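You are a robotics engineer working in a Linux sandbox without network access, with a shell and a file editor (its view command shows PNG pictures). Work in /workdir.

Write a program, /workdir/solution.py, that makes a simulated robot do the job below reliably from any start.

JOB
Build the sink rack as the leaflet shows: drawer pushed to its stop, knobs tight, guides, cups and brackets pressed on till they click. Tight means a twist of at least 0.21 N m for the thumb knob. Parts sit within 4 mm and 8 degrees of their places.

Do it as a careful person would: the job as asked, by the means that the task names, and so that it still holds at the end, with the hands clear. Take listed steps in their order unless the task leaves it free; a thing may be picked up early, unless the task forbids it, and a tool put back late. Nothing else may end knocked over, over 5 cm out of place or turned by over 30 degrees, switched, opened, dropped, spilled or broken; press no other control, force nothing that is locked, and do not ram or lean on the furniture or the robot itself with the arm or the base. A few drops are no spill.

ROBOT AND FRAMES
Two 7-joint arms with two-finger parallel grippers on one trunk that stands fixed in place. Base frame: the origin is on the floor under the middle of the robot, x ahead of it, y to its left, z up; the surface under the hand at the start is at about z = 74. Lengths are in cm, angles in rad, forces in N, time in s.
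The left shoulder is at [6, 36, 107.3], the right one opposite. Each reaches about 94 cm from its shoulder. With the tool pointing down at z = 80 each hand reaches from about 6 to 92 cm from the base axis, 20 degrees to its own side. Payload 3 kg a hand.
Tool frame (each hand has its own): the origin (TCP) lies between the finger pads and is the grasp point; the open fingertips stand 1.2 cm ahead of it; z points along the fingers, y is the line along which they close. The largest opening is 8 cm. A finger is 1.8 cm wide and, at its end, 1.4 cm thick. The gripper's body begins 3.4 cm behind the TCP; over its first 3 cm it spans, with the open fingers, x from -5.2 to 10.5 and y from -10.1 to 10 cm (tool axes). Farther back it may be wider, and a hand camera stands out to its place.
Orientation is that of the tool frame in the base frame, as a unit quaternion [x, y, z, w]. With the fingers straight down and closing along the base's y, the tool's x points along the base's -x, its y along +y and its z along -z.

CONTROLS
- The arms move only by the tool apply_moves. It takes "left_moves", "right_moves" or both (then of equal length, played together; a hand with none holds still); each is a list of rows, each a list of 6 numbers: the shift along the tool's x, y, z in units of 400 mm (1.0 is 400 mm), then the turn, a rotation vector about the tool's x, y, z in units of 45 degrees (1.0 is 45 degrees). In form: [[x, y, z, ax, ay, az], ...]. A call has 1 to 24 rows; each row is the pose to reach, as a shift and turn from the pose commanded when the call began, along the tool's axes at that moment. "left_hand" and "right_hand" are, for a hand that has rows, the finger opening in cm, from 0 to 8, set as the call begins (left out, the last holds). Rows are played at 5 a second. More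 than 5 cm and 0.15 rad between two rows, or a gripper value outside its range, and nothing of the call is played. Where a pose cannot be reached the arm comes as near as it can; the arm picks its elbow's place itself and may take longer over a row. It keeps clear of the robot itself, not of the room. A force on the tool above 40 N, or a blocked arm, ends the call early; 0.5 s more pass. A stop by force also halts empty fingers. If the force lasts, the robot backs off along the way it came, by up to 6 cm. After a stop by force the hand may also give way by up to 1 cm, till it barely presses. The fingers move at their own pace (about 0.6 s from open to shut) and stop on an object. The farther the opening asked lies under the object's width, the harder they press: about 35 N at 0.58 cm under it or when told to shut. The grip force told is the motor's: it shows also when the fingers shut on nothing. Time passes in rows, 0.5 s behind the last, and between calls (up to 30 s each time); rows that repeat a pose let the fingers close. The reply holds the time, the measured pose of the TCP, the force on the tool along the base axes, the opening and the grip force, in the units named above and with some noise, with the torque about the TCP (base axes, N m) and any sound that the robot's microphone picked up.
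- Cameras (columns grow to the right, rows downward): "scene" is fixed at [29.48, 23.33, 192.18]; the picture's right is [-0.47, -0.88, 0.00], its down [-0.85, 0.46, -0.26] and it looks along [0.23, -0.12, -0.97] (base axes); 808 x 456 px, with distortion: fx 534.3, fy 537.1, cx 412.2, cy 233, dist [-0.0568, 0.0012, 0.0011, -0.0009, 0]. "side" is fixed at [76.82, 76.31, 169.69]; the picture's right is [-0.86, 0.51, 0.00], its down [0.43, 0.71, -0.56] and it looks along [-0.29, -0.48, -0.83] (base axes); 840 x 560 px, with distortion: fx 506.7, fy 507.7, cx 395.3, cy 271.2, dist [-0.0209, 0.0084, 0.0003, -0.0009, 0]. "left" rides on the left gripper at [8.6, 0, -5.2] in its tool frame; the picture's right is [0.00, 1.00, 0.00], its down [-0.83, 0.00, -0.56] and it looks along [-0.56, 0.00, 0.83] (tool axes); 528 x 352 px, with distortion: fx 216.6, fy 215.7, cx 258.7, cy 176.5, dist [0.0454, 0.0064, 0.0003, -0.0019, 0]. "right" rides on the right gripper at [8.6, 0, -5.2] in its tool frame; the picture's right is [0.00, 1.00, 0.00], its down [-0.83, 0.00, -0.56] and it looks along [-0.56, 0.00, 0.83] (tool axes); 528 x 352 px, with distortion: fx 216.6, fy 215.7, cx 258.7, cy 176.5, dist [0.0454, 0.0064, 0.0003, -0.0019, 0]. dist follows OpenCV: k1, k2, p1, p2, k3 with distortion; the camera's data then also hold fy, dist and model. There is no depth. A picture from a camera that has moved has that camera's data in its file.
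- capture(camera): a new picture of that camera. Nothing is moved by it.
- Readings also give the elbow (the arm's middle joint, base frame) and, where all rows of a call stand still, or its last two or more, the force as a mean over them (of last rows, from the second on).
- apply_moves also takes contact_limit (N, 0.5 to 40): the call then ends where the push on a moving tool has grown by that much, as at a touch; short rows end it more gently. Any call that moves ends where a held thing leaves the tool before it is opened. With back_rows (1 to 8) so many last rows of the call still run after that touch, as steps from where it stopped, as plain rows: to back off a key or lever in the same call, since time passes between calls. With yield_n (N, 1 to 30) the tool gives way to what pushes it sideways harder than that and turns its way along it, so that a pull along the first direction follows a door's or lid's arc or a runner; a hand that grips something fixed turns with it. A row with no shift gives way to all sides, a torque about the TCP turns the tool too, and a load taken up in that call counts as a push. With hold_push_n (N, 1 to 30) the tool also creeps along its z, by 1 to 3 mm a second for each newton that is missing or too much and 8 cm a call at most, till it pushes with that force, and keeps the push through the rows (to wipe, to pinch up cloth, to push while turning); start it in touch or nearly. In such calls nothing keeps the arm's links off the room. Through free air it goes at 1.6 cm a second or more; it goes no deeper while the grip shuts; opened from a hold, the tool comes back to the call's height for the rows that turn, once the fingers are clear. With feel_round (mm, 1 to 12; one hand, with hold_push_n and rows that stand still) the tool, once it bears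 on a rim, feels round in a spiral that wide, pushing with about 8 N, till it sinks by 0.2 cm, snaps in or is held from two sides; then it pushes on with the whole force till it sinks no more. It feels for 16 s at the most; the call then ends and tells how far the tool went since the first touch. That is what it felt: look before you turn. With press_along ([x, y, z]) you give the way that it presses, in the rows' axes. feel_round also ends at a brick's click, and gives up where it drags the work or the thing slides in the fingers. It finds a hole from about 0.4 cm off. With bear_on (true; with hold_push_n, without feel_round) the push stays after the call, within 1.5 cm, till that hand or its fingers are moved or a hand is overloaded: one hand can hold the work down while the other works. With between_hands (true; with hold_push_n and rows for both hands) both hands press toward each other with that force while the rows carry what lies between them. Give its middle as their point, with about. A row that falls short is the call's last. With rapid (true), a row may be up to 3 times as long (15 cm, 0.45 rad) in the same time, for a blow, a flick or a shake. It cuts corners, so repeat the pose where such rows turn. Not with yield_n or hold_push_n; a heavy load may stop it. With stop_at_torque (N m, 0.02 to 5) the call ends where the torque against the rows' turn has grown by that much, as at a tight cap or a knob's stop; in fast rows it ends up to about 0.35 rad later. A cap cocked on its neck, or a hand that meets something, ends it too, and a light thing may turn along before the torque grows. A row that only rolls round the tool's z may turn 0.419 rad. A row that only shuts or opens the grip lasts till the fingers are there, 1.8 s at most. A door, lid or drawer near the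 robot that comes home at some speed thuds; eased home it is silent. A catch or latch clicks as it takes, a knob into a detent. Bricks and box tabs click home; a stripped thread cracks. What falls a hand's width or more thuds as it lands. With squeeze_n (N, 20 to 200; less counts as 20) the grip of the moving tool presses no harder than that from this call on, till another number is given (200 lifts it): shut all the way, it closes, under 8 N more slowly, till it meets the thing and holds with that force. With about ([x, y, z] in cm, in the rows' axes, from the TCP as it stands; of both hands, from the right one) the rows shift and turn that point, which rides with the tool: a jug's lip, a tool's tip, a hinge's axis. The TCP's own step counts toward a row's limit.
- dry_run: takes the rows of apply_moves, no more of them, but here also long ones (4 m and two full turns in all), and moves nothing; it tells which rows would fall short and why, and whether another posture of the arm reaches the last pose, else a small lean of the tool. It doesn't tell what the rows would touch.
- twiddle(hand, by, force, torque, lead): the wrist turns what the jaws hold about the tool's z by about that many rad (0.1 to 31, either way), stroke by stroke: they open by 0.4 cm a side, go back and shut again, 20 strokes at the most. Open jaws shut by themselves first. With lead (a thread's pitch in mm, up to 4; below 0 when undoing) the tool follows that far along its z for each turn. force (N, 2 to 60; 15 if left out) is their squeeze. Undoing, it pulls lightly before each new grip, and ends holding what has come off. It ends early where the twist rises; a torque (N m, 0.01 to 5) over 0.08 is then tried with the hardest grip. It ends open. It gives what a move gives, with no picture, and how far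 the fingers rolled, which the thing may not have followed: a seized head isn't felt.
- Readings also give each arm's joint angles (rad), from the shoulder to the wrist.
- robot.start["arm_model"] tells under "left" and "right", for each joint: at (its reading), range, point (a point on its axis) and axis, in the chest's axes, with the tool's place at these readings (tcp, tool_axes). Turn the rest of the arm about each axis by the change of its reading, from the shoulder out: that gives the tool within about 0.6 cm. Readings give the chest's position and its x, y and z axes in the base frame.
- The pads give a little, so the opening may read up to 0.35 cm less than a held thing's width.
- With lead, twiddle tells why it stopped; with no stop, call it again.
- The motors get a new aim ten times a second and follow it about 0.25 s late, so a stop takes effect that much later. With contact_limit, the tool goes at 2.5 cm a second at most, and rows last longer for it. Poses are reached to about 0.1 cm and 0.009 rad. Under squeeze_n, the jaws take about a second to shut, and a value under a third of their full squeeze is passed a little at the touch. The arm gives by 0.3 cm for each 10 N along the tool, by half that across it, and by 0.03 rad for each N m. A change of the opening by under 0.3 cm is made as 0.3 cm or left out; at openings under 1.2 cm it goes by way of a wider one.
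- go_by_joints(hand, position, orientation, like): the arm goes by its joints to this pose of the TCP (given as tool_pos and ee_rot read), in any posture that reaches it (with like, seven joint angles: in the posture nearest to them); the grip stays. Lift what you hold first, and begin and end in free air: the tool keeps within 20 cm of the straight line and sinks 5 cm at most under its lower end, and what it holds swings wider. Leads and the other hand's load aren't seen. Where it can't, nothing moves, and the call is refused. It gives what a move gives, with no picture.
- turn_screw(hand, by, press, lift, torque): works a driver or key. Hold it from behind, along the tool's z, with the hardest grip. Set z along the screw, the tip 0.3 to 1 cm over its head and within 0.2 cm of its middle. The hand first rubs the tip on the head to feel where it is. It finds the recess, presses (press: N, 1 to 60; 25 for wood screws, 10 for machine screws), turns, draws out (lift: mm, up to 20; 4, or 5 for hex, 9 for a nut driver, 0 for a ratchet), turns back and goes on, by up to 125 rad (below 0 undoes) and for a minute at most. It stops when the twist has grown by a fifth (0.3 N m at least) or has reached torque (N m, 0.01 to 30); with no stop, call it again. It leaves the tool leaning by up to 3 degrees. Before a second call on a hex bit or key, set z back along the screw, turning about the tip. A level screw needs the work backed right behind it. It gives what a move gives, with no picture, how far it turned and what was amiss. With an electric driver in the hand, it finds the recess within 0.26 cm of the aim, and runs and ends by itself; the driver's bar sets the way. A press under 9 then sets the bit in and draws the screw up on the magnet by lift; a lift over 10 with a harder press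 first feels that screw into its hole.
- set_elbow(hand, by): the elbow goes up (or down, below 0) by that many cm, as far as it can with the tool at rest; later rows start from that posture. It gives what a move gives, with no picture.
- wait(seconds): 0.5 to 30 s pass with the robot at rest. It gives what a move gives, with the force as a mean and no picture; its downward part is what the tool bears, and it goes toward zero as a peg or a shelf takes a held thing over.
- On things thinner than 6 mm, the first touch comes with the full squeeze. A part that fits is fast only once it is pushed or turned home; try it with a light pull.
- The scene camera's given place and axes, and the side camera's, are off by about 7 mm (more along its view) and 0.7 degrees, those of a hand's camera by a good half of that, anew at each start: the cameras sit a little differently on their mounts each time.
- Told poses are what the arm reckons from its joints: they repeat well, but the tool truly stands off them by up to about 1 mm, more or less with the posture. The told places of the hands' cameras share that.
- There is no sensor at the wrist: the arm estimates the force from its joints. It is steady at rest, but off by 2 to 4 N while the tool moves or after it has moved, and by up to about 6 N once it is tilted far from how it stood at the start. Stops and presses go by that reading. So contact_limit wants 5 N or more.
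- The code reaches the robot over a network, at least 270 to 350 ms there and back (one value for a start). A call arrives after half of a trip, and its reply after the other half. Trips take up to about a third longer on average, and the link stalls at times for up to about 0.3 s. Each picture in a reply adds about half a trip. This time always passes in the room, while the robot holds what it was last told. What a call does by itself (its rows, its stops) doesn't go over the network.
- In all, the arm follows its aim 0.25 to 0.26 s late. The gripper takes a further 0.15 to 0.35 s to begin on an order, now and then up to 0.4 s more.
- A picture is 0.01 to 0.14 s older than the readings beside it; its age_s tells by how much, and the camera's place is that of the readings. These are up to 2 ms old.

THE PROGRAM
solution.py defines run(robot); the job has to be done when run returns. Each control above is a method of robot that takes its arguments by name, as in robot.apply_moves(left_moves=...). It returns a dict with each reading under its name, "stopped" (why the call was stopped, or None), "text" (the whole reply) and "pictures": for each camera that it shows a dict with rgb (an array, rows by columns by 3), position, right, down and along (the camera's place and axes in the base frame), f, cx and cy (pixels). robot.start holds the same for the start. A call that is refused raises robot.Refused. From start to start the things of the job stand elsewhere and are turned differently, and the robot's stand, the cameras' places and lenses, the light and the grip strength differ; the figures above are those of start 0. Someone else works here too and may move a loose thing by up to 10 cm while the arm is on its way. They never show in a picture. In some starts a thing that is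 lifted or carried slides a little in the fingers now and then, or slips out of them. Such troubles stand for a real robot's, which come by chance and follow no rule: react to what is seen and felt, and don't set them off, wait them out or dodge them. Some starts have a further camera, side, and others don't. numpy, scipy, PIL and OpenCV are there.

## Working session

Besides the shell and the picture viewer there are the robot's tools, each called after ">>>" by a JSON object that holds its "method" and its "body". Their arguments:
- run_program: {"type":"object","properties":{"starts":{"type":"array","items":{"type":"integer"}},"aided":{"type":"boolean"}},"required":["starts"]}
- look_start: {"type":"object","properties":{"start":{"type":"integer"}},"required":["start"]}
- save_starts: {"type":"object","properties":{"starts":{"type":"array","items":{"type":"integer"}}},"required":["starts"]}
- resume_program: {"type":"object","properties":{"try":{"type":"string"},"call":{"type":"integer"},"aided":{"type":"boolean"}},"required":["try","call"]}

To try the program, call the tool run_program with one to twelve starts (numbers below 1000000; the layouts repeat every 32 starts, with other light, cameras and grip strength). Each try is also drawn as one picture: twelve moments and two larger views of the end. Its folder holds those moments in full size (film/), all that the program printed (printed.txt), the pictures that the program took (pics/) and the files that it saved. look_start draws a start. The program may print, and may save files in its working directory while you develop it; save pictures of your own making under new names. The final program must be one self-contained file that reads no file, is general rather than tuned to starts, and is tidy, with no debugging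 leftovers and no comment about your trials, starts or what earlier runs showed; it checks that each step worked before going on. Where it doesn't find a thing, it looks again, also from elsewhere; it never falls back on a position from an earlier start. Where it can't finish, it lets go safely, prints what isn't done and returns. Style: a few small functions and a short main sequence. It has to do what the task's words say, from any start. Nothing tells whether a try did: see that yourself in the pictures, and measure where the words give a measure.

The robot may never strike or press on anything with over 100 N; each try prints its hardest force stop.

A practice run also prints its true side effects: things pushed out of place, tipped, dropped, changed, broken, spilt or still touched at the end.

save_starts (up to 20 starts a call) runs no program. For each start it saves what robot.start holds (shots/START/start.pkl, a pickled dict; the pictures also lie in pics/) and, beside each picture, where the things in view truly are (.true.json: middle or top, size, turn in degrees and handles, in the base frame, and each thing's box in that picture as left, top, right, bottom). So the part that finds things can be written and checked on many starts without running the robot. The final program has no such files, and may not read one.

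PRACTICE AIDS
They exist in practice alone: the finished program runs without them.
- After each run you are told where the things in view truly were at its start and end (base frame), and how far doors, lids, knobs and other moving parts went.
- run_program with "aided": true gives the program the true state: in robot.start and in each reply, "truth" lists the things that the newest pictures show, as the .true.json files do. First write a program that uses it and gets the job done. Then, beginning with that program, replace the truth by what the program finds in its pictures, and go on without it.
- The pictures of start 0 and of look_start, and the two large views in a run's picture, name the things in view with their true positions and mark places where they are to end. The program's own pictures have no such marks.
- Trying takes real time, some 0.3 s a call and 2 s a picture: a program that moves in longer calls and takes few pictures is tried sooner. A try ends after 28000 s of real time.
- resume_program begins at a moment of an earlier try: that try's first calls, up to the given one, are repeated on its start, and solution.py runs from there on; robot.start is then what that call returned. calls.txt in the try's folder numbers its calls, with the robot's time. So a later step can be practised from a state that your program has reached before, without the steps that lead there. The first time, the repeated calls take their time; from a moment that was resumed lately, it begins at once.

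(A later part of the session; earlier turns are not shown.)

View /workdir/v/sc0.png

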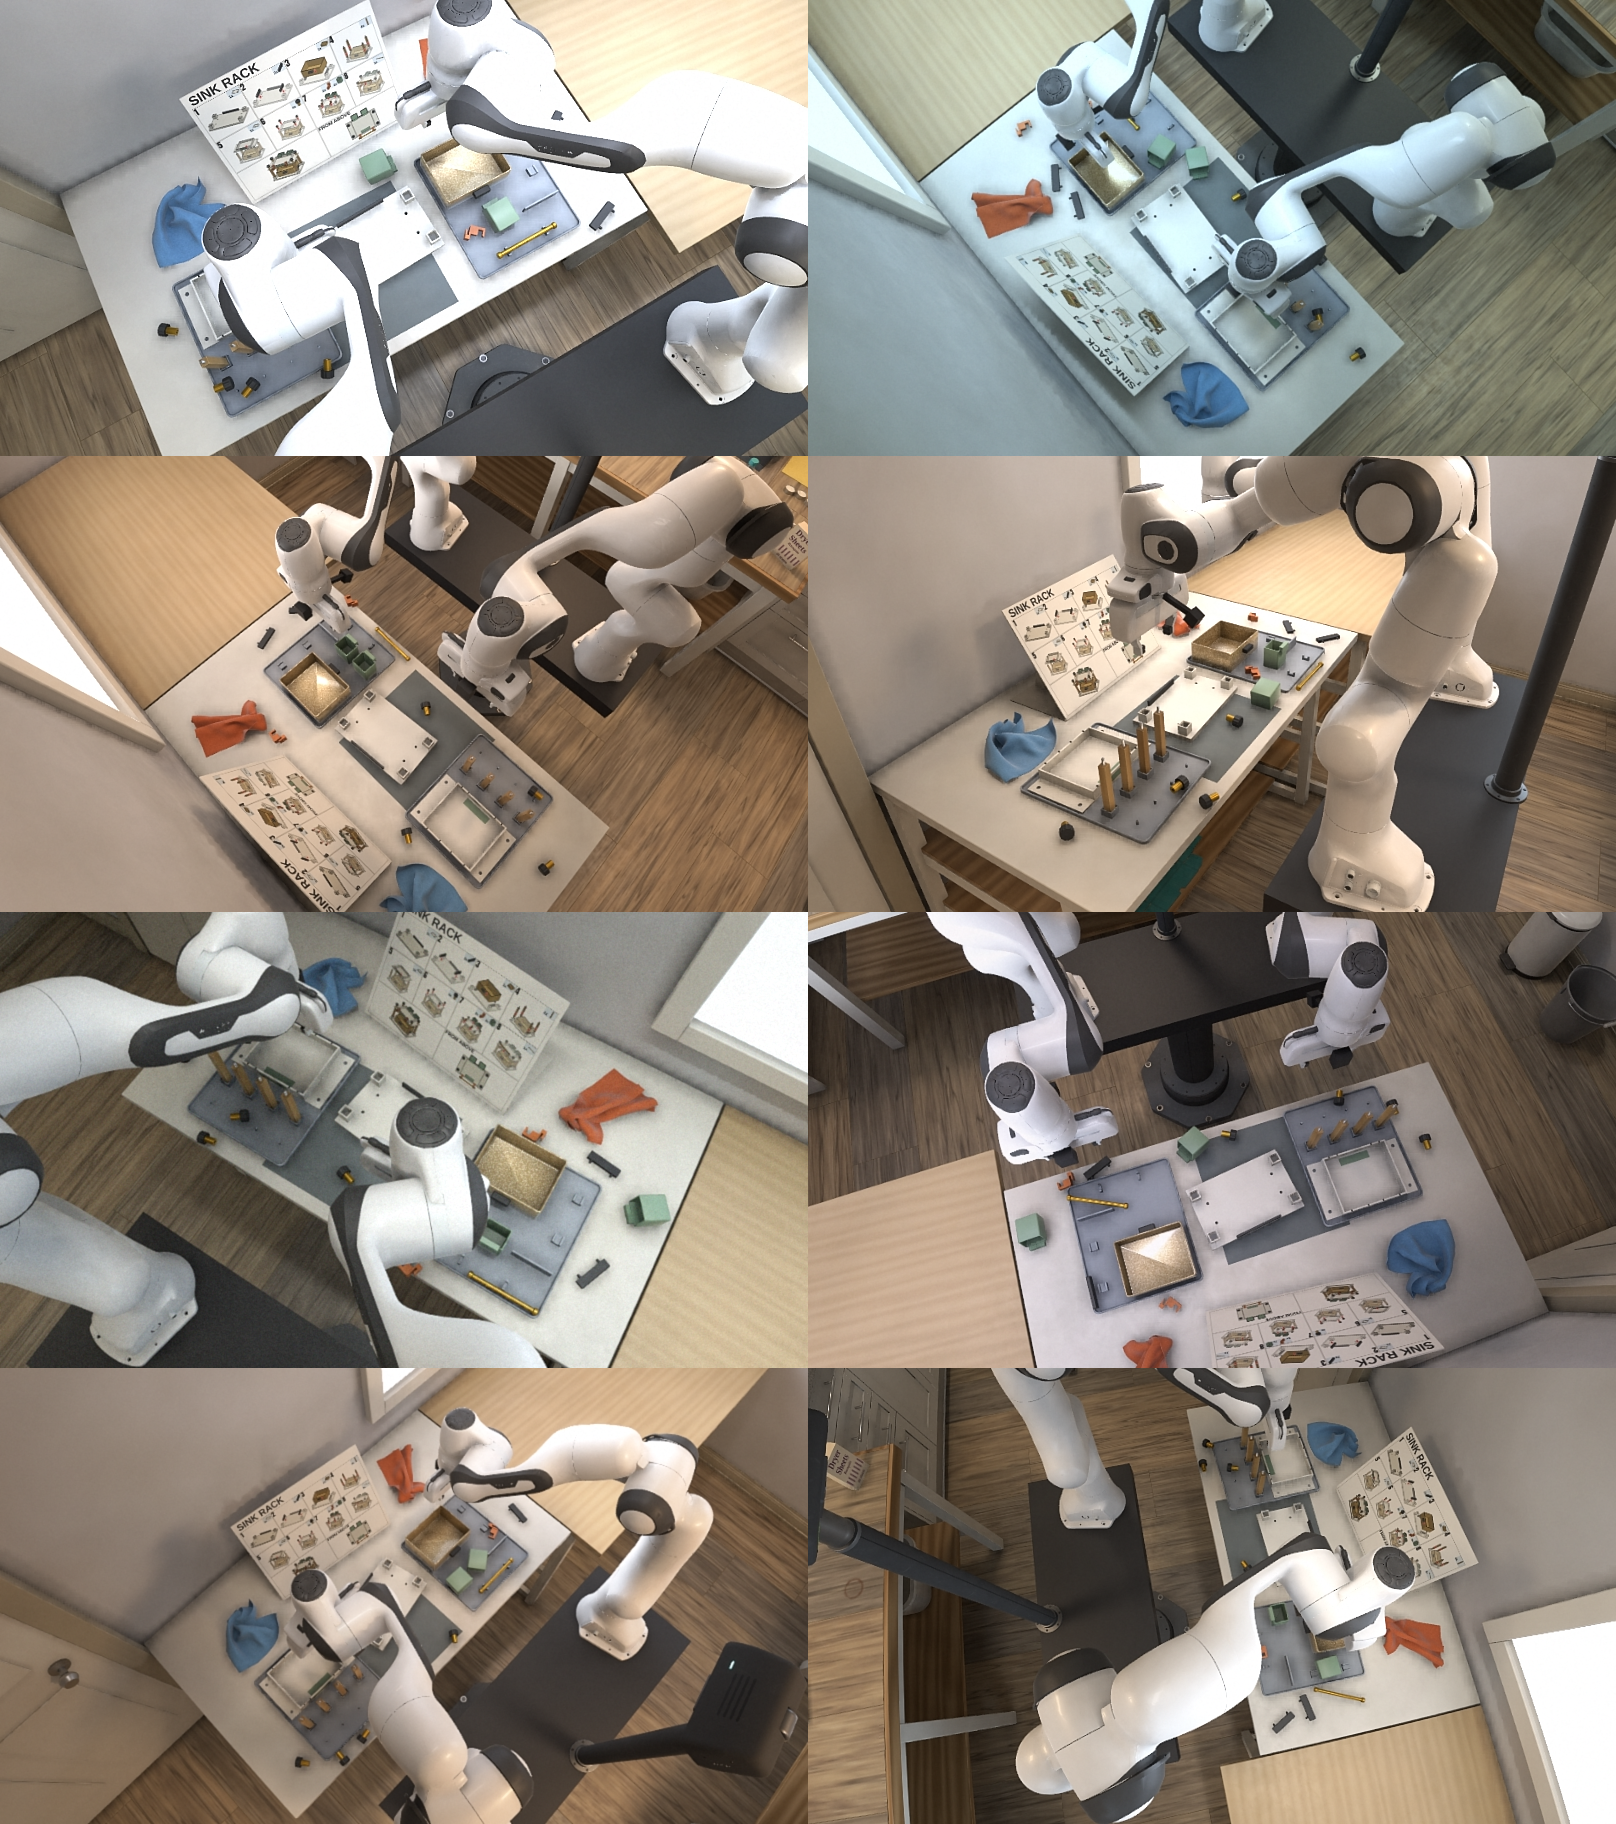

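View /workdir/v/sc1.png

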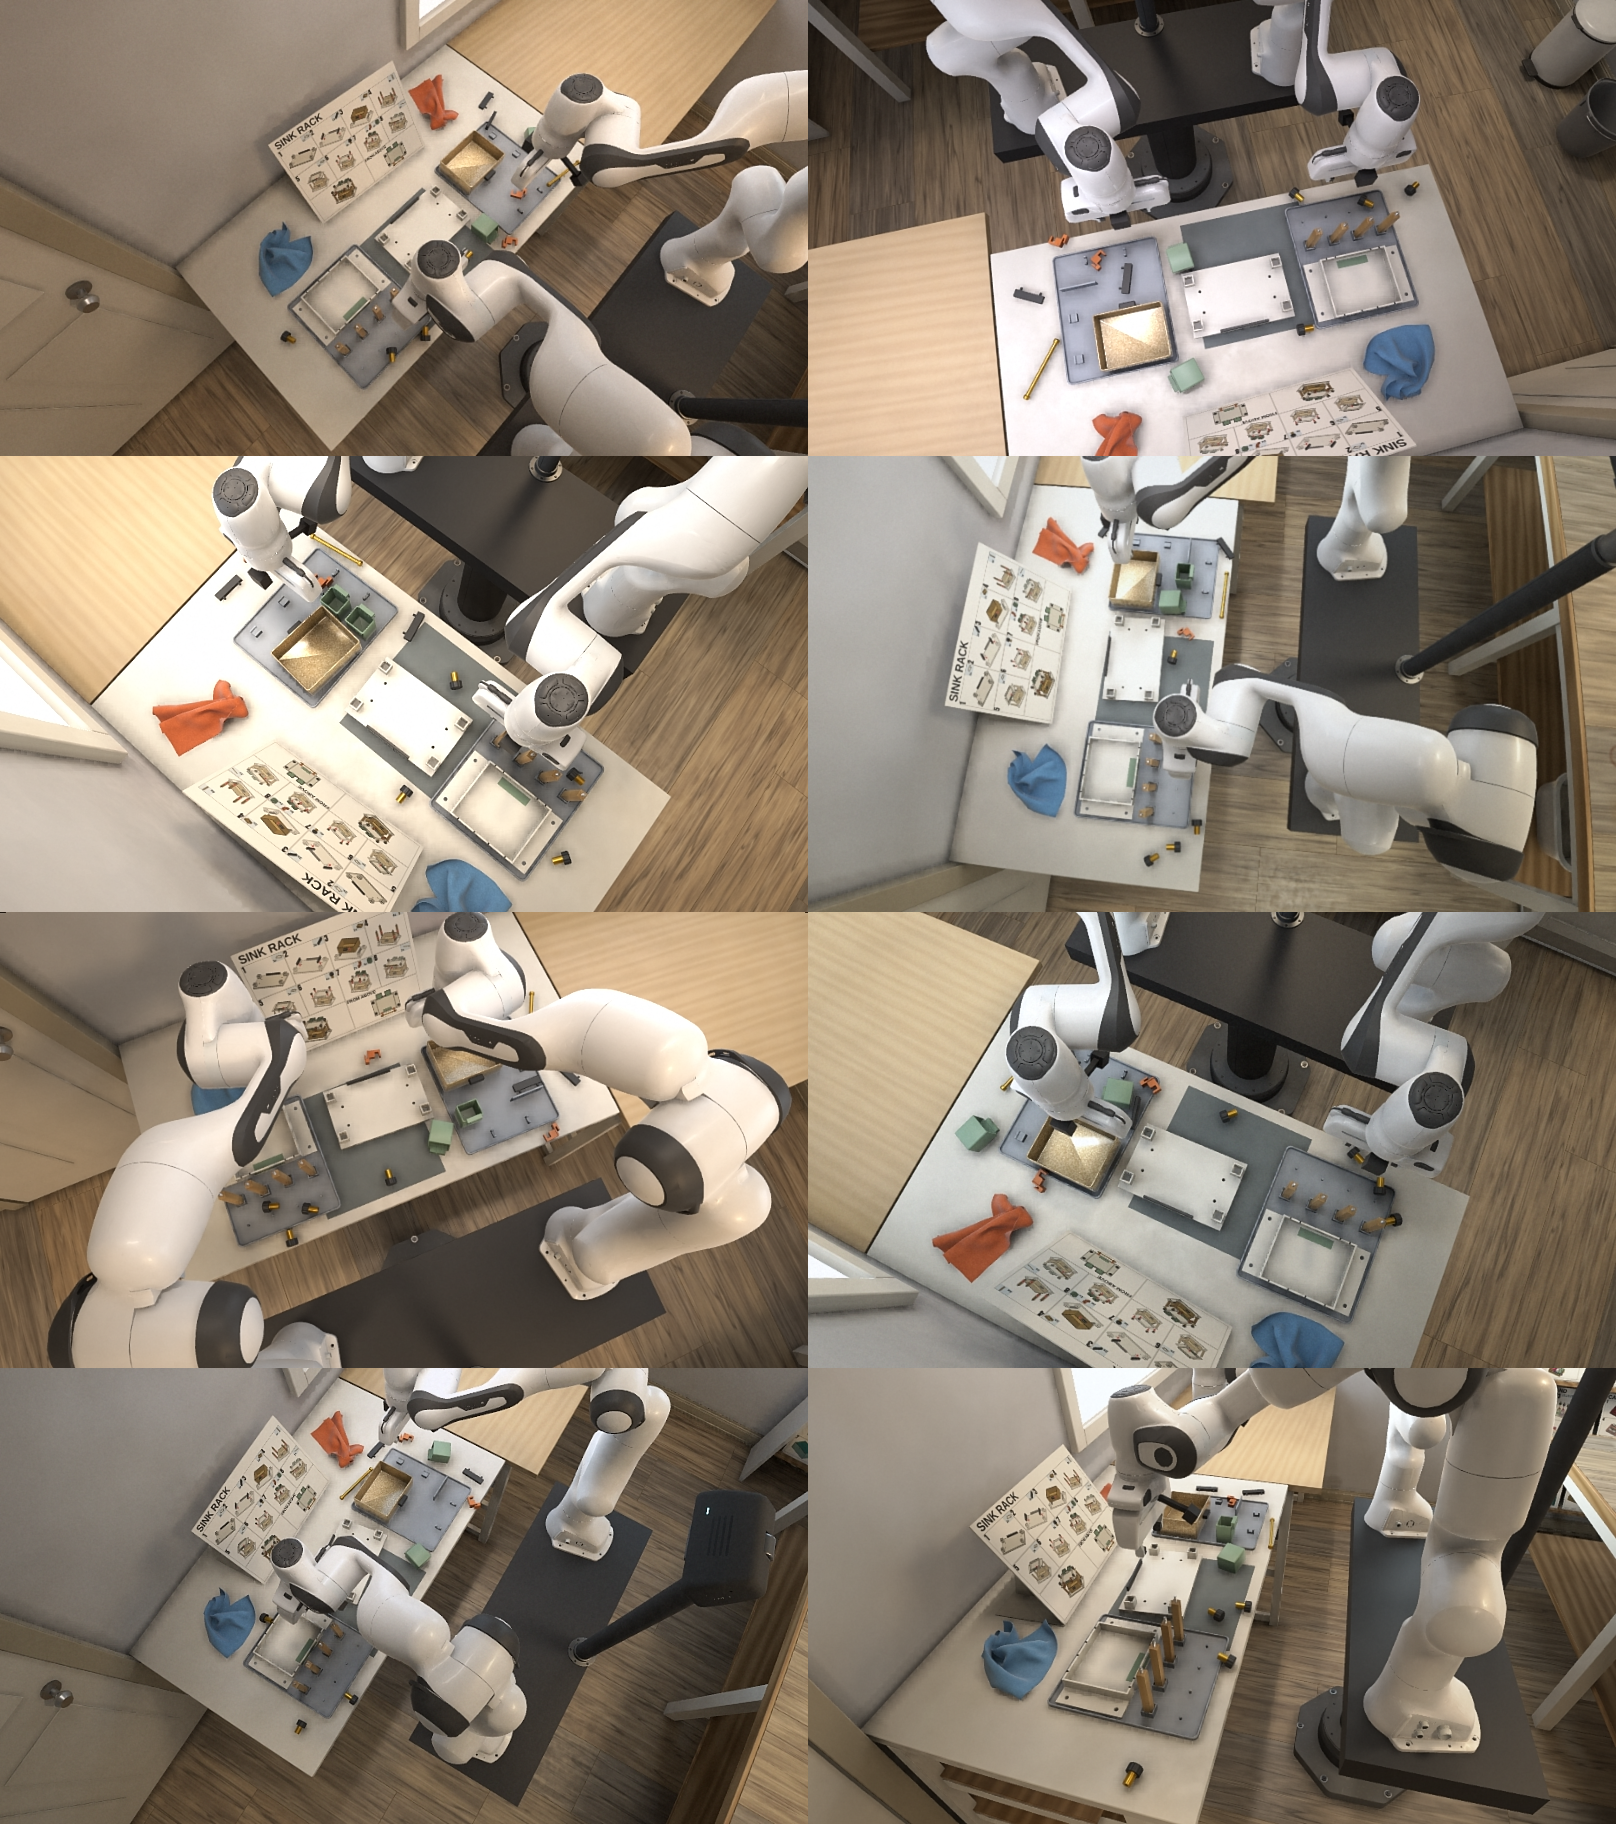

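```bash
cd /workdir; python3 -c "
import json,glob,pickle
for s in range(32):
    al={}
    for c in ['scene','side','left','right']:
        t=json.load(open(f'shots/{s}/pics/000_{c}.true.json'))
        for x in t['things']: al[(x['name'],tuple(x['centre']))]=x
        if s==0: print(c,len(t['things']),[x['name'] for x in t['things']])
    print('==',s,len(al))
    for x in al.values():
        if x['name'] in('rack post',): continue
        print('   %-13s'%x['name'],x['centre'],x['yaw'],x['tilt'], {k:v for k,v in x.items() if k not in ('name','centre','yaw','tilt','size','box','foot_top_z')} or '')
" > v/all_truth.txt; head -120 v/all_truth.txt
```

```text
scene 16 ['rack base', 'rack drawer', 'rack post', 'rack post', 'rack post', 'rack post', 'rack shelf', 'rag rod', 'drawer guide', 'drawer guide', 'thumb knob', 'thumb knob', 'thumb knob', 'thumb knob', 'brush cup', 'rail bracket']
side 16 ['rack base', 'rack drawer', 'rack post', 'rack post', 'rack post', 'rack post', 'rack shelf', 'rag rod', 'drawer guide', 'drawer guide', 'thumb knob', 'thumb knob', 'thumb knob', 'thumb knob', 'brush cup', 'rail bracket']
left 16 ['rack base', 'rack drawer', 'rack post', 'rack post', 'rack post', 'rack post', 'rack shelf', 'rag rod', 'drawer guide', 'drawer guide', 'thumb knob', 'thumb knob', 'thumb knob', 'thumb knob', 'brush cup', 'rail bracket']
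right 16 ['rack base', 'rack drawer', 'rack post', 'rack post', 'rack post', 'rack post', 'rack shelf', 'rag rod', 'drawer guide', 'drawer guide', 'thumb knob', 'thumb knob', 'thumb knob', 'thumb knob', 'brush cup', 'rail bracket']
== 0 16
   rack base     [57.7, 16.5, 75.9] -87.0 0 
   rack drawer   [62.7, -9.0, 77.4] -90.0 0 
   rack shelf    [62.3, 48.0, 76.0] -90.0 0 
   rag rod       [42.2, -13.0, 75.7] -90.0 9 
   drawer guide  [63.2, -34.2, 74.5] 34.0 90 
   drawer guide  [38.5, -31.9, 74.5] 21.0 90 
   thumb knob    [62.3, 65.5, 75.4] 144.0 90 
   thumb knob    [46.0, 59.4, 75.9] -95.0 92 
   thumb knob    [42.9, 54.7, 75.8] -156.0 90 
   thumb knob    [38.7, 38.6, 75.8] 159.0 103 
   brush cup     [73.3, 8.1, 76.4] -6.0 81 
   rail bracket  [49.1, -3.5, 75.2] -130.0 90 
== 1 16
   rack base     [55.1, 2.6, 75.9] -95.0 0 
   rack drawer   [57.7, -24.0, 77.4] -90.0 0 
   rack shelf    [57.3, 33.0, 76.0] -90.0 0 
   rag rod       [44.6, -36.0, 75.4] -88.0 11 
   drawer guide  [70.0, -32.7, 74.5] -35.0 90 
   drawer guide  [70.9, -23.0, 74.5] 157.0 90 
   thumb knob    [31.5, 30.9, 75.4] 179.0 90 
   thumb knob    [41.6, 55.9, 75.4] 79.0 90 
   thumb knob    [42.3, 41.9, 75.8] -30.0 90 
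   thumb knob    [36.4, 4.2, 75.4] -33.0 90 
   brush cup     [38.8, -9.7, 76.4] 150.0 81 
   rail bracket  [51.6, -43.4, 74.8] 147.0 90 
== 2 16
   rack base     [68.9, 5.5, 75.9] -85.0 0 
   rack drawer   [72.7, -19.0, 77.4] -90.0 0 
   rack shelf    [72.3, 38.0, 76.0] -90.0 0 
   rag rod       [46.7, -14.1, 74.8] 87.0 151 
   drawer guide  [58.6, -44.9, 74.5] 46.0 90 
   drawer guide  [73.3, -44.9, 74.5] 110.0 90 
   thumb knob    [64.8, 60.6, 75.4] 79.0 90 
   thumb knob    [52.3, 46.8, 75.8] -177.0 90 
   thumb knob    [84.2, 29.1, 75.4] 148.0 90 
   thumb knob    [55.2, 8.5, 75.4] 144.0 90 
   brush cup     [58.4, -13.6, 77.9] -90.0 0 
   rail bracket  [44.9, -35.2, 74.8] -114.0 90 
== 3 16
   rack base     [58.7, 8.4, 75.9] -87.0 0 
   rack drawer   [62.7, -19.0, 77.4] -90.0 0 
   rack shelf    [63.9, 38.9, 76.0] -87.0 0 
   rag rod       [37.4, -20.1, 74.7] 88.0 124 
   drawer guide  [54.8, -44.3, 74.5] 37.0 90 
   drawer guide  [41.2, -43.4, 74.5] -36.0 90 
   thumb knob    [35.8, 35.3, 75.4] 157.0 90 
   thumb knob    [55.3, 56.3, 75.3] -38.0 75 
   thumb knob    [43.3, 35.3, 75.8] 12.0 90 
   thumb knob    [44.9, 8.9, 75.4] -93.0 90 
   brush cup     [42.7, -3.9, 76.4] 0.0 81 
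   rail bracket  [67.5, -44.4, 74.8] -75.0 90 
== 4 16
   rack base     [60.9, 12.5, 75.9] -97.0 0 
   rack drawer   [62.7, -14.0, 77.4] -90.0 0 
   rack shelf    [62.3, 43.0, 76.0] -90.0 0 
   rag rod       [40.6, -23.3, 75.1] 91.0 52 
   drawer guide  [75.7, -29.4, 74.5] -8.0 90 
   drawer guide  [53.5, -36.9, 74.5] -113.0 90 
   thumb knob    [50.3, 65.7, 75.4] 138.0 90 
   thumb knob    [44.2, 44.3, 75.8] -144.0 90 
   thumb knob    [36.2, 47.2, 75.4] -170.0 90 
   thumb knob    [44.9, 16.4, 75.4] 162.0 90 
   brush cup     [70.3, -41.2, 76.4] -145.0 81 
   rail bracket  [74.5, -13.3, 74.8] 84.0 90 
== 5 16
   rack base     [70.7, -4.1, 75.9] -83.0 0 
   rack drawer   [77.7, -29.0, 77.4] -90.0 0 
   rack shelf    [74.9, 26.1, 76.0] -90.0 0 
   rag rod       [60.5, -39.4, 75.5] 65.0 35 
   drawer guide  [81.2, -45.5, 75.8] -90.0 0 
   drawer guide  [51.9, -37.5, 74.5] 179.0 90 
   thumb knob    [71.3, 45.8, 75.4] 84.0 90 
   thumb knob    [53.0, 28.4, 75.9] -25.0 92 
   thumb knob    [59.8, 41.5, 75.4] 88.0 90 
   thumb knob    [53.6, -2.7, 75.4] 152.0 90 
   brush cup     [53.9, -12.8, 76.4] 29.0 81 
   rail bracket  [52.6, -46.1, 74.8] -88.0 90 
== 6 16
   rack base     [56.2, 7.7, 75.9] -78.0 0 
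   rack drawer   [57.7, -19.0, 77.4] -90.0 0 
   rack shelf    [57.3, 38.0, 76.0] -90.0 0 
   rag rod       [37.2, -23.0, 75.7] -90.0 9 
   drawer guide  [63.2, -44.3, 74.5] 29.0 90 
   drawer guide  [46.8, -44.9, 74.5] -100.0 90 
   thumb knob    [32.1, 47.6, 75.4] 87.0 90 
   thumb knob    [39.1, 56.1, 75.4] 126.0 90 
   thumb knob    [32.1, 39.1, 75.4] -172.0 90 
   thumb knob    [33.5, 0.4, 75.4] -128.0 90 
   brush cup     [43.9, -13.6, 76.8] -5.0 81 
   rail bracket  [48.3, -33.7, 75.2] 108.0 90 
== 7 16
   rack base     [63.7, 8.6, 75.9] -88.0 0 
   rack drawer   [67.7, -19.0, 77.4] -90.0 0 
   rack shelf    [69.2, 38.7, 76.0] -87.0 0 
   rag rod       [66.7, -40.5, 74.7] 156.0 11 
   drawer guide  [48.4, -44.4, 74.5] -61.0 90 
   drawer guide  [56.2, -42.1, 74.5] 10.0 90 
   thumb knob    [41.3, 42.2, 75.4] 179.0 90 
   thumb knob    [50.9, 39.1, 75.8] 71.0 90 
   thumb knob    [44.6, 50.0, 75.7] 141.0 99 
   thumb knob    [47.9, 3.9, 75.4] -157.0 90 
   brush cup     [53.4, -13.6, 77.9] -90.0 0 
   rail bracket  [79.7, -14.0, 74.8] -83.0 90 
== 8 16
   rack base     [69.7, 12.2, 75.9] -91.0 0 
   rack drawer   [72.7, -14.0, 77.4] -90.0 0 
   rack shelf    [72.3, 43.0, 76.0] -90.0 0 
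   rag rod       [50.3, -32.9, 75.5] 83.0 5 
   drawer guide  [79.9, -31.5, 75.7] -163.0 7 
   drawer guide  [86.6, -37.8, 74.5] 12.0 90 
   thumb knob    [47.8, 34.3, 75.6] -141.0 98 
   thumb knob    [50.5, 44.6, 75.9] -37.0 92 
   thumb knob    [73.9, 61.3, 75.4] 106.0 90 
   thumb knob    [54.3, 9.9, 75.4] -179.0 90 
   brush cup     [55.7, -0.2, 76.4] -90.0 81 
```

>>> {"method": "look_start", "body": {"start": 5}}

```text
clock: 0.0
left_tool_pos: [53.52, 17.76, 105.99]
left_ee_rot: [-0.001, 1.0, 0.0, 0.0]
left_wrist_force: [0.0, 0.0, 0.0]
left_ft_torque: [0.0, 0.0, 0.0]
left_width: 8.01
left_grasp_force: 0.1
left_joint angles: [0.265, -0.101, 0.098, 2.218, 0.012, 1.026, 0.36]
left_elbow: [10.61, 33.91, 139.58]
right_tool_pos: [56.17, -35.88, 104.49]
right_ee_rot: [0.0, 1.0, 0.0, 0.0]
right_wrist_force: [0.0, 0.0, 0.0]
right_ft_torque: [0.0, 0.0, 0.0]
right_width: 8.01
right_grasp_force: 0.0
right_joint angles: [-0.01, -0.108, 0.01, 2.265, 0.002, 0.983, 0.0]
right_elbow: [10.79, -36.01, 139.6]
chest position: [0.01, 0.02, 107.29]
chest axes: [[1.0, 0.0004, 0.0], [-0.0004, 1.0, 0.0], [0.0, 0.0, 1.0]]
pictures: runs/003_start5/pics/000_scene.png, runs/003_start5/pics/000_right.png, runs/003_start5/pics/000_left.png, runs/003_start5/pics/000_side.png
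```

View /workdir/runs/003_start5/pics/000_scene.png

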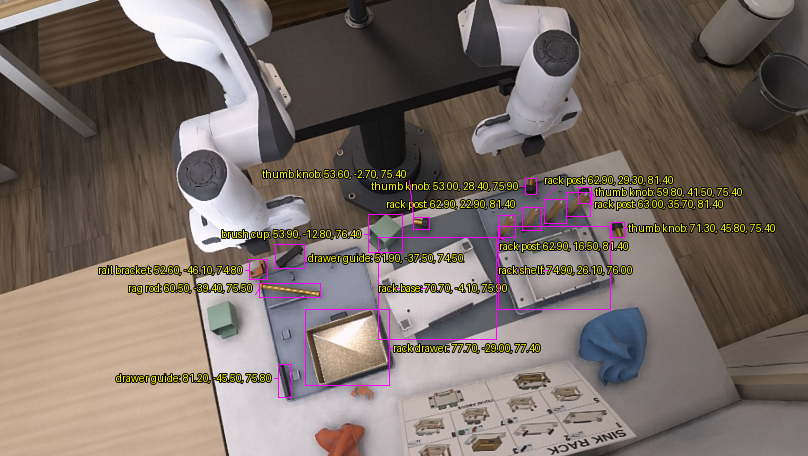

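```bash
cd /workdir; python3 - <<'E'
import json,collections
import numpy as np
D=collections.defaultdict(list)
for s in range(32):
    t=json.load(open(f'shots/{s}/pics/000_scene.true.json'))
    for x in t['things']: D[x['name']].append((s,*x['centre'],x['yaw'],x['tilt']))
for k,v in D.items():
    v=np.array(v); print(k,len(v),'min',v.min(0)[1:],'max',v.max(0)[1:])
for k in ['rack base','rag rod','drawer guide','brush cup','rail bracket']:
    print(k); print('; '.join('%d:%.0f,%.0f,%.1f y%.0f t%.0f'%tuple(r) for r in D[k]))
print(sorted(collections.Counter([(r[3],r[5]) for r in D['thumb knob']]).items()))
E
```

```text
rack base 32 min [ 54.2  -4.1  75.9 -99.    0. ] max [ 76.2  19.3  75.9 -73.    0. ]
rack drawer 32 min [ 57.7 -29.   77.4 -90.    0. ] max [77.7 -9.  77.4 92.   0. ]
rack post 128 min [ 45.3  16.5  81.4 -94.    0. ] max [ 67.5  57.6  81.4 -87.    0. ]
rack shelf 32 min [ 57.3  26.1  76.  -94.    0. ] max [ 79.  48.  76. -87.   0.]
rag rod 32 min [  32.   -51.8   74.7 -168.     0. ] max [ 76.1  -5.   75.7 172.  151. ]
drawer guide 64 min [  38.5  -54.2   74.5 -174.     0. ] max [ 91.2   4.6  75.8 180.  112. ]
thumb knob 128 min [  30.9   -2.7   75.1 -179.     0. ] max [ 89.2  67.9  76.3 180.  103. ]
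brush cup 32 min [  38.8  -41.9   76.4 -180.     0. ] max [ 89.9  10.9  77.9 176.   82. ]
rail bracket 32 min [  42.3  -54.7   74.8 -169.    90. ] max [ 79.7   0.7  75.6 170.  102. ]
rack base
0:58,16,75.9 y-87 t0; 1:55,3,75.9 y-95 t0; 2:69,6,75.9 y-85 t0; 3:59,8,75.9 y-87 t0; 4:61,12,75.9 y-97 t0; 5:71,-4,75.9 y-83 t0; 6:56,8,75.9 y-78 t0; 7:64,9,75.9 y-88 t0; 8:70,12,75.9 y-91 t0; 9:69,8,75.9 y-90 t0; 10:58,14,75.9 y-88 t0; 11:66,5,75.9 y-87 t0; 12:55,-3,75.9 y-93 t0; 13:58,5,75.9 y-88 t0; 14:61,12,75.9 y-81 t0; 15:65,10,75.9 y-85 t0; 16:76,11,75.9 y-95 t0; 17:68,19,75.9 y-91 t0; 18:54,1,75.9 y-88 t0; 19:68,12,75.9 y-90 t0; 20:70,12,75.9 y-89 t0; 21:75,10,75.9 y-89 t0; 22:63,14,75.9 y-99 t0; 23:68,1,75.9 y-94 t0; 24:58,15,75.9 y-89 t0; 25:66,16,75.9 y-89 t0; 26:70,-2,75.9 y-88 t0; 27:61,16,75.9 y-92 t0; 28:74,1,75.9 y-92 t0; 29:64,13,75.9 y-73 t0; 30:60,-3,75.9 y-91 t0; 31:63,2,75.9 y-93 t0
rag rod
0:42,-13,75.7 y-90 t9; 1:45,-36,75.4 y-88 t11; 2:47,-14,74.8 y87 t151; 3:37,-20,74.7 y88 t124; 4:41,-23,75.1 y91 t52; 5:60,-39,75.5 y65 t35; 6:37,-23,75.7 y-90 t9; 7:67,-40,74.7 y156 t11; 8:50,-33,75.5 y83 t5; 9:76,-42,74.7 y143 t0; 10:37,-27,74.7 y-83 t0; 11:41,-18,74.7 y89 t0; 12:64,-52,74.7 y152 t0; 13:50,-41,74.7 y165 t0; 14:74,-13,74.7 y-101 t0; 15:41,-19,74.7 y97 t124; 16:52,-28,74.7 y-97 t0; 17:56,-32,74.7 y45 t34; 18:32,-30,74.7 y90 t0; 19:56,-17,75.5 y-168 t3; 20:48,-19,75.3 y80 t4; 21:57,-18,75.7 y-90 t9; 22:43,-5,74.7 y79 t0; 23:74,-47,75.2 y-76 t12; 24:42,-18,75.7 y-90 t9; 25:56,-29,74.7 y172 t0; 26:59,-48,75.4 y-55 t5; 27:42,-13,75.7 y-90 t9; 28:57,-28,75.7 y-90 t9; 29:47,-18,75.7 y-90 t9; 30:37,-34,74.7 y82 t0; 31:46,-17,75.6 y-80 t3
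drawer guide
0:63,-34,74.5 y34 t90; 0:38,-32,74.5 y21 t90; 1:70,-33,74.5 y-35 t90; 1:71,-23,74.5 y157 t90; 2:59,-45,74.5 y46 t90; 2:73,-45,74.5 y110 t90; 3:55,-44,74.5 y37 t90; 3:41,-43,74.5 y-36 t90; 4:76,-29,74.5 y-8 t90; 4:54,-37,74.5 y-113 t90; 5:81,-46,75.8 y-90 t0; 5:52,-38,74.5 y179 t90; 6:63,-44,74.5 y29 t90; 6:47,-45,74.5 y-100 t90; 7:48,-44,74.5 y-61 t90; 7:56,-42,74.5 y10 t90; 8:80,-32,75.7 y-163 t7; 8:87,-38,74.5 y12 t90; 9:59,-19,74.9 y69 t90; 9:58,-43,74.5 y-27 t90; 10:62,-41,74.5 y-93 t90; 10:41,1,74.5 y101 t90; 11:43,-33,75.2 y180 t100; 11:81,-38,74.5 y-26 t90; 12:45,-54,74.5 y112 t90; 12:46,-42,74.9 y8 t90; 13:50,-11,75.8 y-75 t0; 13:43,-32,74.9 y-34 t90; 14:42,-36,74.5 y84 t90; 14:75,-28,74.5 y-7 t90; 15:67,-41,74.5 y-83 t90; 15:51,-43,74.5 y-69 t90; 16:91,-20,74.5 y-24 t90; 16:89,-9,74.5 y-1 t90; 17:83,-23,74.9 y4 t112; 17:75,-32,74.5 y75 t90; 18:69,-37,74.5 y41 t90; 18:69,-7,74.5 y-116 t90; 19:67,-38,74.5 y83 t90; 19:63,-26,74.9 y162 t90; 20:82,-34,74.5 y-16 t90; 20:59,-11,74.9 y16 t90; 21:62,-38,74.5 y-24 t90; 21:83,-38,74.5 y-123 t90; 22:62,-37,74.5 y-57 t90; 22:76,5,74.5 y4 t90; 23:83,-40,74.5 y32 t90; 23:55,-48,74.5 y-51 t90; 24:66,-38,74.5 y-174 t90; 24:44,-40,74.5 y-82 t90; 25:89,-30,74.5 y-46 t90; 25:42,-19,74.5 y-5 t90; 26:49,-35,75.6 y61 t6; 26:80,-51,74.5 y111 t90; 27:83,-26,74.5 y-79 t90; 27:53,-26,75.7 y47 t3; 28:72,-35,74.9 y89 t90; 28:75,-49,74.5 y70 t90; 29:67,-38,74.5 y81 t90; 29:41,-21,74.5 y-89 t90; 30:76,-36,74.5 y9 t90; 30:46,-23,74.9 y81 t90; 31:76,-38,75.7 y41 t3; 31:42,-31,74.5 y-174 t90
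brush cup
0:73,8,76.4 y-6 t81; 1:39,-10,76.4 y150 t81; 2:58,-14,77.9 y-90 t0; 3:43,-4,76.4 y0 t81; 4:70,-41,76.4 y-145 t81; 5:54,-13,76.4 y29 t81; 6:44,-14,76.8 y-5 t81; 7:53,-14,77.9 y-90 t0; 8:56,-0,76.4 y-90 t81; 9:57,-5,76.4 y-84 t81; 10:48,-9,77.9 y-90 t0; 11:56,-12,77.1 y-89 t82; 12:43,-24,77.9 y-90 t0; 13:69,-42,76.4 y-113 t81; 14:43,-0,76.4 y74 t81; 15:53,-14,77.9 y-90 t0; 16:63,-9,77.9 y-90 t0; 17:54,-4,76.8 y-13 t81; 18:40,-9,76.4 y23 t81; 19:53,1,76.4 y-100 t81; 20:48,-0,76.4 y-180 t81; 21:90,11,76.4 y-95 t81; 22:52,-8,77.1 y-82 t82; 23:58,-19,76.8 y42 t81; 24:44,0,76.4 y-97 t81; 25:54,-4,76.8 y103 t81; 26:58,-24,76.8 y176 t81; 27:48,-4,77.9 y-90 t0; 28:58,-9,76.4 y61 t81; 29:53,-9,77.9 y-90 t0; 30:39,-16,76.4 y-164 t81; 31:78,6,76.4 y-63 t81
rail bracket
0:49,-4,75.2 y-130 t90; 1:52,-43,74.8 y147 t90; 2:45,-35,74.8 y-114 t90; 3:68,-44,74.8 y-75 t90; 4:74,-13,74.8 y84 t90; 5:53,-46,74.8 y-88 t90; 6:48,-34,75.2 y108 t90; 7:80,-14,74.8 y-83 t90; 8:48,-3,74.8 y-147 t90; 9:45,-34,74.8 y-122 t90; 10:51,-43,74.8 y-40 t90; 11:52,-4,74.8 y136 t90; 12:69,-7,74.8 y-102 t90; 13:42,-11,75.6 y-90 t94; 14:69,-37,74.8 y-169 t90; 15:57,-34,75.2 y85 t90; 16:64,-37,74.8 y-117 t90; 17:72,-22,75.2 y111 t90; 18:46,-26,75.2 y-41 t90; 19:60,-12,75.2 y12 t90; 20:54,1,74.8 y107 t90; 21:74,-37,74.8 y157 t90; 22:57,-29,75.2 y166 t90; 23:47,-5,74.8 y18 t90; 24:75,-0,74.8 y-62 t90; 25:46,-2,75.6 y0 t94; 26:70,-18,75.4 y90 t102; 27:44,-32,74.8 y-39 t90; 28:61,-48,74.8 y160 t90; 29:79,-34,74.8 y-104 t90; 30:55,-55,74.8 y-46 t90; 31:79,-2,74.8 y170 t90
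[((75.1, 64), 1), ((75.3, 75), 3), ((75.3, 77), 2), ((75.4, 90), 84), ((75.4, 92), 1), ((75.6, 98), 1), ((75.7, 99), 2), ((75.7, 100), 1), ((75.7, 101), 2), ((75.8, 90), 21), ((75.8, 91), 1), ((75.8, 92), 1), ((75.8, 103), 1), ((75.9, 92), 5), ((75.9, 94), 1), ((76.3, 0), 1)]
```

```bash
mkdir -p /workdir/dev; cd /workdir/dev; cat > cam.py <<'E'
import json, numpy as np, cv2
class Cam:
    def __init__(s, d):
        s.p=np.array(d['position'],float)
        R=np.array([d['right'],d['down'],d['along']],float)
        u,_,vt=np.linalg.svd(R); s.R=u@vt
        s.K=np.array([[d['f'],0,d['cx']],[0,d.get('fy',d['f']),d['cy']],[0,0,1.]])
        s.D=np.array(d.get('dist',[0]*5),float)
        s.rgb=d.get('rgb')
    def proj(s,P):
        P=np.asarray(P,float); q=(P.reshape(-1,3)-s.p)@s.R.T
        uv,_=cv2.projectPoints(q,np.zeros(3),np.zeros(3),s.K,s.D)
        return uv.reshape(P.shape[:-1]+(2,))
    def ray(s,uv):
        uv=np.asarray(uv,float)
        n=cv2.undistortPoints(uv.reshape(-1,1,2),s.K,s.D).reshape(-1,2)
        d=np.c_[n,np.ones(len(n))]@s.R
        d/=np.linalg.norm(d,axis=1,keepdims=True)
        return d.reshape(uv.shape[:-1]+(3,))
    def onz(s,uv,z):
        d=s.ray(uv); return s.p+d*((z-s.p[2])/d[...,2])[...,None]
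def load(png):
    d=json.load(open(png[:-4]+'.json')); d['rgb']=cv2.imread(png)[:,:,::-1].copy(); return Cam(d)
def tri(obs):
    A=np.zeros((3,3)); b=np.zeros(3)
    for c,uv in obs:
        d=c.ray(uv); M=np.eye(3)-np.outer(d,d); A+=M; b+=M@c.p
    return np.linalg.solve(A,b)
E
python3 - <<'E'
from cam import *
a=load('/workdir/shots/0/pics/000_scene.png'); b=load('/workdir/shots/0/pics/000_side.png'); r=load('/workdir/shots/0/pics/000_right.png')
print(tri([(a,(180,97)),(b,(147,412))]), tri([(a,(369,0)),(b,(81,230))]), tri([(a,(248,203)),(b,(272,413))]))
print(a.onz((248,203),74.5), r.onz((256,177),74.5), r.onz((472,167),74.5))
E
```

```text
[ 94.9182912   38.55346578 101.15296001] [97.34707943 -3.18918173 98.91768883] [80.41450683 38.21990315 77.2001576 ]
[81.42050633 38.68372211 74.5       ] [82.21725832 -4.35867864 74.5       ] [79.75986525 36.99958494 74.5       ]
```

```bash
cd /workdir/dev; cat > xlib.py <<'E'
import numpy as np, time, os
from scipy.spatial.transform import Rotation as Rot
DOWN=np.array([[-1.,0,0],[0,1,0],[0,0,-1]])
def rot(axis,deg):
    a=np.array({'x':[1,0,0],'y':[0,1,0],'z':[0,0,1]}[axis] if isinstance(axis,str) else axis,float)
    return Rot.from_rotvec(a/np.linalg.norm(a)*np.radians(deg)).as_matrix()
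CAM_P=np.array([8.6,0,-5.2]); CAM_R=np.array([[0,1,0],[-0.83,0,-0.56],[-0.56,0,0.83]]); CAM_R=CAM_R/np.linalg.norm(CAM_R,axis=1,keepdims=True)
class Arm:
    def __init__(s,robot,name):
        s.robot=robot; s.n=name; s.take(robot.start)
    def take(s,r):
        s.r=r; s.p=np.array(r[s.n+'_tool_pos'],float); s.R=Rot.from_quat(r[s.n+'_ee_rot']).as_matrix(); return r
    def rows(s,way,step=4.5,turn=0.14):
        out=[]; p,R=s.p,s.R
        for q,Q in way:
            q=np.array(q,float); rv=Rot.from_matrix(R.T@Q).as_rotvec()
            n=int(max(1,np.ceil(np.linalg.norm(q-p)/step),np.ceil(np.linalg.norm(rv)/turn)))
            for i in range(1,n+1): out.append((p+(q-p)*i/n,R@Rot.from_rotvec(rv*i/n).as_matrix()))
            p,R=q,Q
        return out
    def rel(s,poses):
        return [list(map(float,np.r_[s.R.T@(q-s.p)/40,Rot.from_matrix(s.R.T@Q).as_rotvec()/(np.pi/4)])) for q,Q in poses]
    def go(s,p=None,R=None,via=(),hand=None,step=4.5,hold=0,**kw):
        p=s.p if p is None else p; R=s.R if R is None else R
        poses=s.rows(list(via)+[(p,R)],step); poses+=[poses[-1]]*hold
        while poses:
            a={s.n+'_moves':s.rel(poses[:20])}; poses=poses[20:]
            if hand is not None: a[s.n+'_hand']=hand
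            r=s.take(s.robot.apply_moves(**a,**kw))
            if r['stopped']: print('STOP',r['stopped']); break
        return r
    def look_pose(s,target,R,dist):
        along=R@CAM_R[2]
        return np.array(target,float)-along*dist-R@CAM_P
    def snap(s): return s.robot.capture(camera=s.n)
E
cat > e1.py <<'E'
def run(robot):
    print(os.getcwd(), os.listdir('.'))
    L=Arm(robot,'left'); Rr=Arm(robot,'right')
    t=time.time()
    r=Rr.go([55,-35,108]); print(r['text'],list(r['pictures']),time.time()-t)
    R=rot('y',-25)@DOWN
    for h in (24,14,5):
      for y in ((33,23,13,3) if h!=14 else (3,13,23,33)):
        tg=np.array([81+h*0.5,y,74.5+h*0.866])
        p=L.look_pose(tg+[0,0,1.5],R,15)
        r=L.go(p,R); print(p.round(2),L.p,r['clock'])
        t=time.time(); r=L.snap(); print(time.time()-t)
    print(r['text'])
E
cat xlib.py e1.py > ../solution.py
```

```text
(no output)
```

>>> {"method": "run_program", "body": {"starts": [0], "aided": true}}

```text
start 0: the program ran to its end; ended at 30 s after 25 calls; force stops 0; side effects: none; picture: runs/004_start0/film.png
truly, at the start (base frame, cm): rack base middle [57.7, 16.5, 75.9], turned -87.0 degrees; rack drawer middle [62.7, -9.0, 77.4], turned -90.0 degrees; rack post middle [50.3, 57.6, 81.4], turned -90.0 degrees; rack post middle [50.3, 51.2, 81.4], turned -90.0 degrees; rack post middle [50.3, 44.8, 81.4], turned -90.0 degrees; rack post middle [50.3, 38.4, 81.4], turned -90.0 degrees; rack shelf middle [62.3, 48.0, 76.0], turned -90.0 degrees; rag rod middle [42.2, -13.0, 75.7], turned -90.0 degrees; drawer guide middle [63.2, -34.2, 74.5], turned 34.0 degrees; drawer guide middle [38.5, -31.9, 74.5], turned 21.0 degrees; thumb knob middle [62.3, 65.5, 75.4],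 turned 144.0 degrees; thumb knob middle [46.0, 59.4, 75.9], turned -95.0 degrees; thumb knob middle [42.9, 54.7, 75.8], turned -156.0 degrees; thumb knob middle [38.7, 38.6, 75.8], turned 159.0 degrees; brush cup middle [73.3, 8.1, 76.4], turned -6.0 degrees; rail bracket middle [49.1, -3.5, 75.2], turned -130.0 degrees
truly, at the end (base frame, cm): rack base middle [57.7, 16.5, 75.9], turned -87.0 degrees; rack drawer middle [62.7, -9.0, 77.4], turned -90.0 degrees; rack post middle [50.3, 57.6, 81.4], turned -90.0 degrees; rack post middle [50.3, 51.2, 81.4], turned -90.0 degrees; rack post middle [50.3, 44.8, 81.4], turned -90.0 degrees; rack post middle [50.3, 38.4, 81.4], turned -90.0 degrees; rack shelf middle [62.3, 48.0, 76.0], turned -90.0 degrees; rag rod middle [42.2, -13.0, 75.7], turned -90.0 degrees; drawer guide middle [63.2, -34.2, 74.5], turned 34.0 degrees; drawer guide middle [38.5, -31.9, 74.5], turned 21.0 degrees; thumb knob middle [62.3, 65.5, 75.4], turned 144.0 degrees; thumb knob middle [46.0, 59.4, 75.9], turned -95.0 degrees; thumb knob middle [42.9, 54.7, 75.8], turned -156.0 degrees; thumb knob middle [38.7, 38.6, 75.8], turned 159.0 degrees; brush cup middle [73.3, 8.1, 76.4], turned -6.0 degrees; rail bracket middle [49.1, -3.5, 75.2], turned -130.0 degrees
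/workdir/runs/004_start0 ['.link', 'solution.py', 'printed.txt', 'pics']
clock: 3.1
left_tool_pos: [53.01, 34.05, 105.38]
left_ee_rot: [0.0, 1.0, 0.0, 0.0]
left_wrist_force: [2.2, 0.1, 1.4]
left_ft_torque: [0.08, 0.4, -0.22]
left_width: 8.0
left_grasp_force: 0.0
left_joint angles: [0.017, -0.209, 0.023, 2.353, 0.005, 0.998, 0.037]
left_elbow: [7.52, 35.8, 139.89]
right_tool_pos: [55.07, -34.9, 107.97]
right_ee_rot: [0.0, 1.0, 0.0, 0.0]
right_wrist_force: [-0.6, -1.9, -1.3]
right_ft_torque: [0.13, 0.05, 0.09]
right_width: 8.0
right_grasp_force: 0.0
right_joint angles: [0.131, -0.175, -0.103, 2.244, -0.021, 1.072, 0.037]
right_elbow: [8.7, -36.49, 139.79]
right joints allow a turn about the tool's z of: [2.094, -3.665]
chest position: [-0.02, 0.01, 107.29]
chest axes: [[1.0, 0.0, 0.0001], [0.0, 1.0, 0.0], [-0.0001, 0.0, 1.0]] [] 1.489149808883667
[ 90.13  33.   103.43] [ 90.11  33.03 103.42] 6.0
0.8127210140228271
[ 90.13  23.   103.43] [ 90.22  23.03 103.38] 7.9
0.5495326519012451
[ 90.13  13.   103.43] [ 90.07  13.02 103.61] 10.0
0.5239512920379639
[ 90.13   3.   103.43] [ 89.96  11.46 103.49] 11.5
0.7243759632110596
[85.13  3.   94.77] [85.18  2.99 94.74] 13.8
0.5278182029724121
[85.13 13.   94.77] [85.04 13.06 94.86] 15.8
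0.5504684448242188
[85.13 23.   94.77] [85.2  22.86 94.75] 17.8
0.8207323551177979
[85.13 33.   94.77] [85.1  32.95 94.7 ] 20.4
0.504676342010498
[80.63 33.   86.98] [80.66 33.09 86.86] 23.0
0.826007604598999
[80.63 23.   86.98] [80.59 23.06 87.  ] 25.0
0.5597050189971924
[80.63 13.   86.98] [80.66 13.07 87.05] 27.7
0.5707485675811768
[80.63  3.   86.98] [80.56  2.97 87.02] 29.7
0.5357022285461426
taken
```

```bash
cd /workdir; ls runs/004_start0 runs/004_start0/pics; cat runs/004_start0/calls.txt | head -8; python3 - <<'E'
import cv2,glob,numpy as np
fs=sorted(glob.glob('/workdir/runs/004_start0/pics/*left.png'))[1:]
print(len(fs))
ims=[cv2.imread(f)[::-1,::-1] for f in fs]
cv2.imwrite('/workdir/v/a.png',np.vstack([np.hstack(ims[i:i+3]) for i in range(0,12,3)]))
E
```

```text
runs/004_start0:
calls.txt
film
film.png
pics
printed.txt
solution.py

runs/004_start0/pics:
000_left.json
000_left.png
000_right.json
000_right.png
000_scene.json
000_scene.png
000_side.json
000_side.png
004_left.json
004_left.png
006_left.json
006_left.png
008_left.json
008_left.png
011_left.json
011_left.png
013_left.json
013_left.png
015_left.json
015_left.png
018_left.json
018_left.png
020_left.json
020_left.png
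023_left.json
023_left.png
025_left.json
025_left.png
027_left.json
027_left.png
030_left.json
030_left.png
1 3.1 s apply_moves
2 6.0 s apply_moves
3 6.3 s capture
4 7.9 s apply_moves
5 8.3 s capture
6 10.0 s apply_moves
7 10.3 s capture
8 11.5 s apply_moves
12
```

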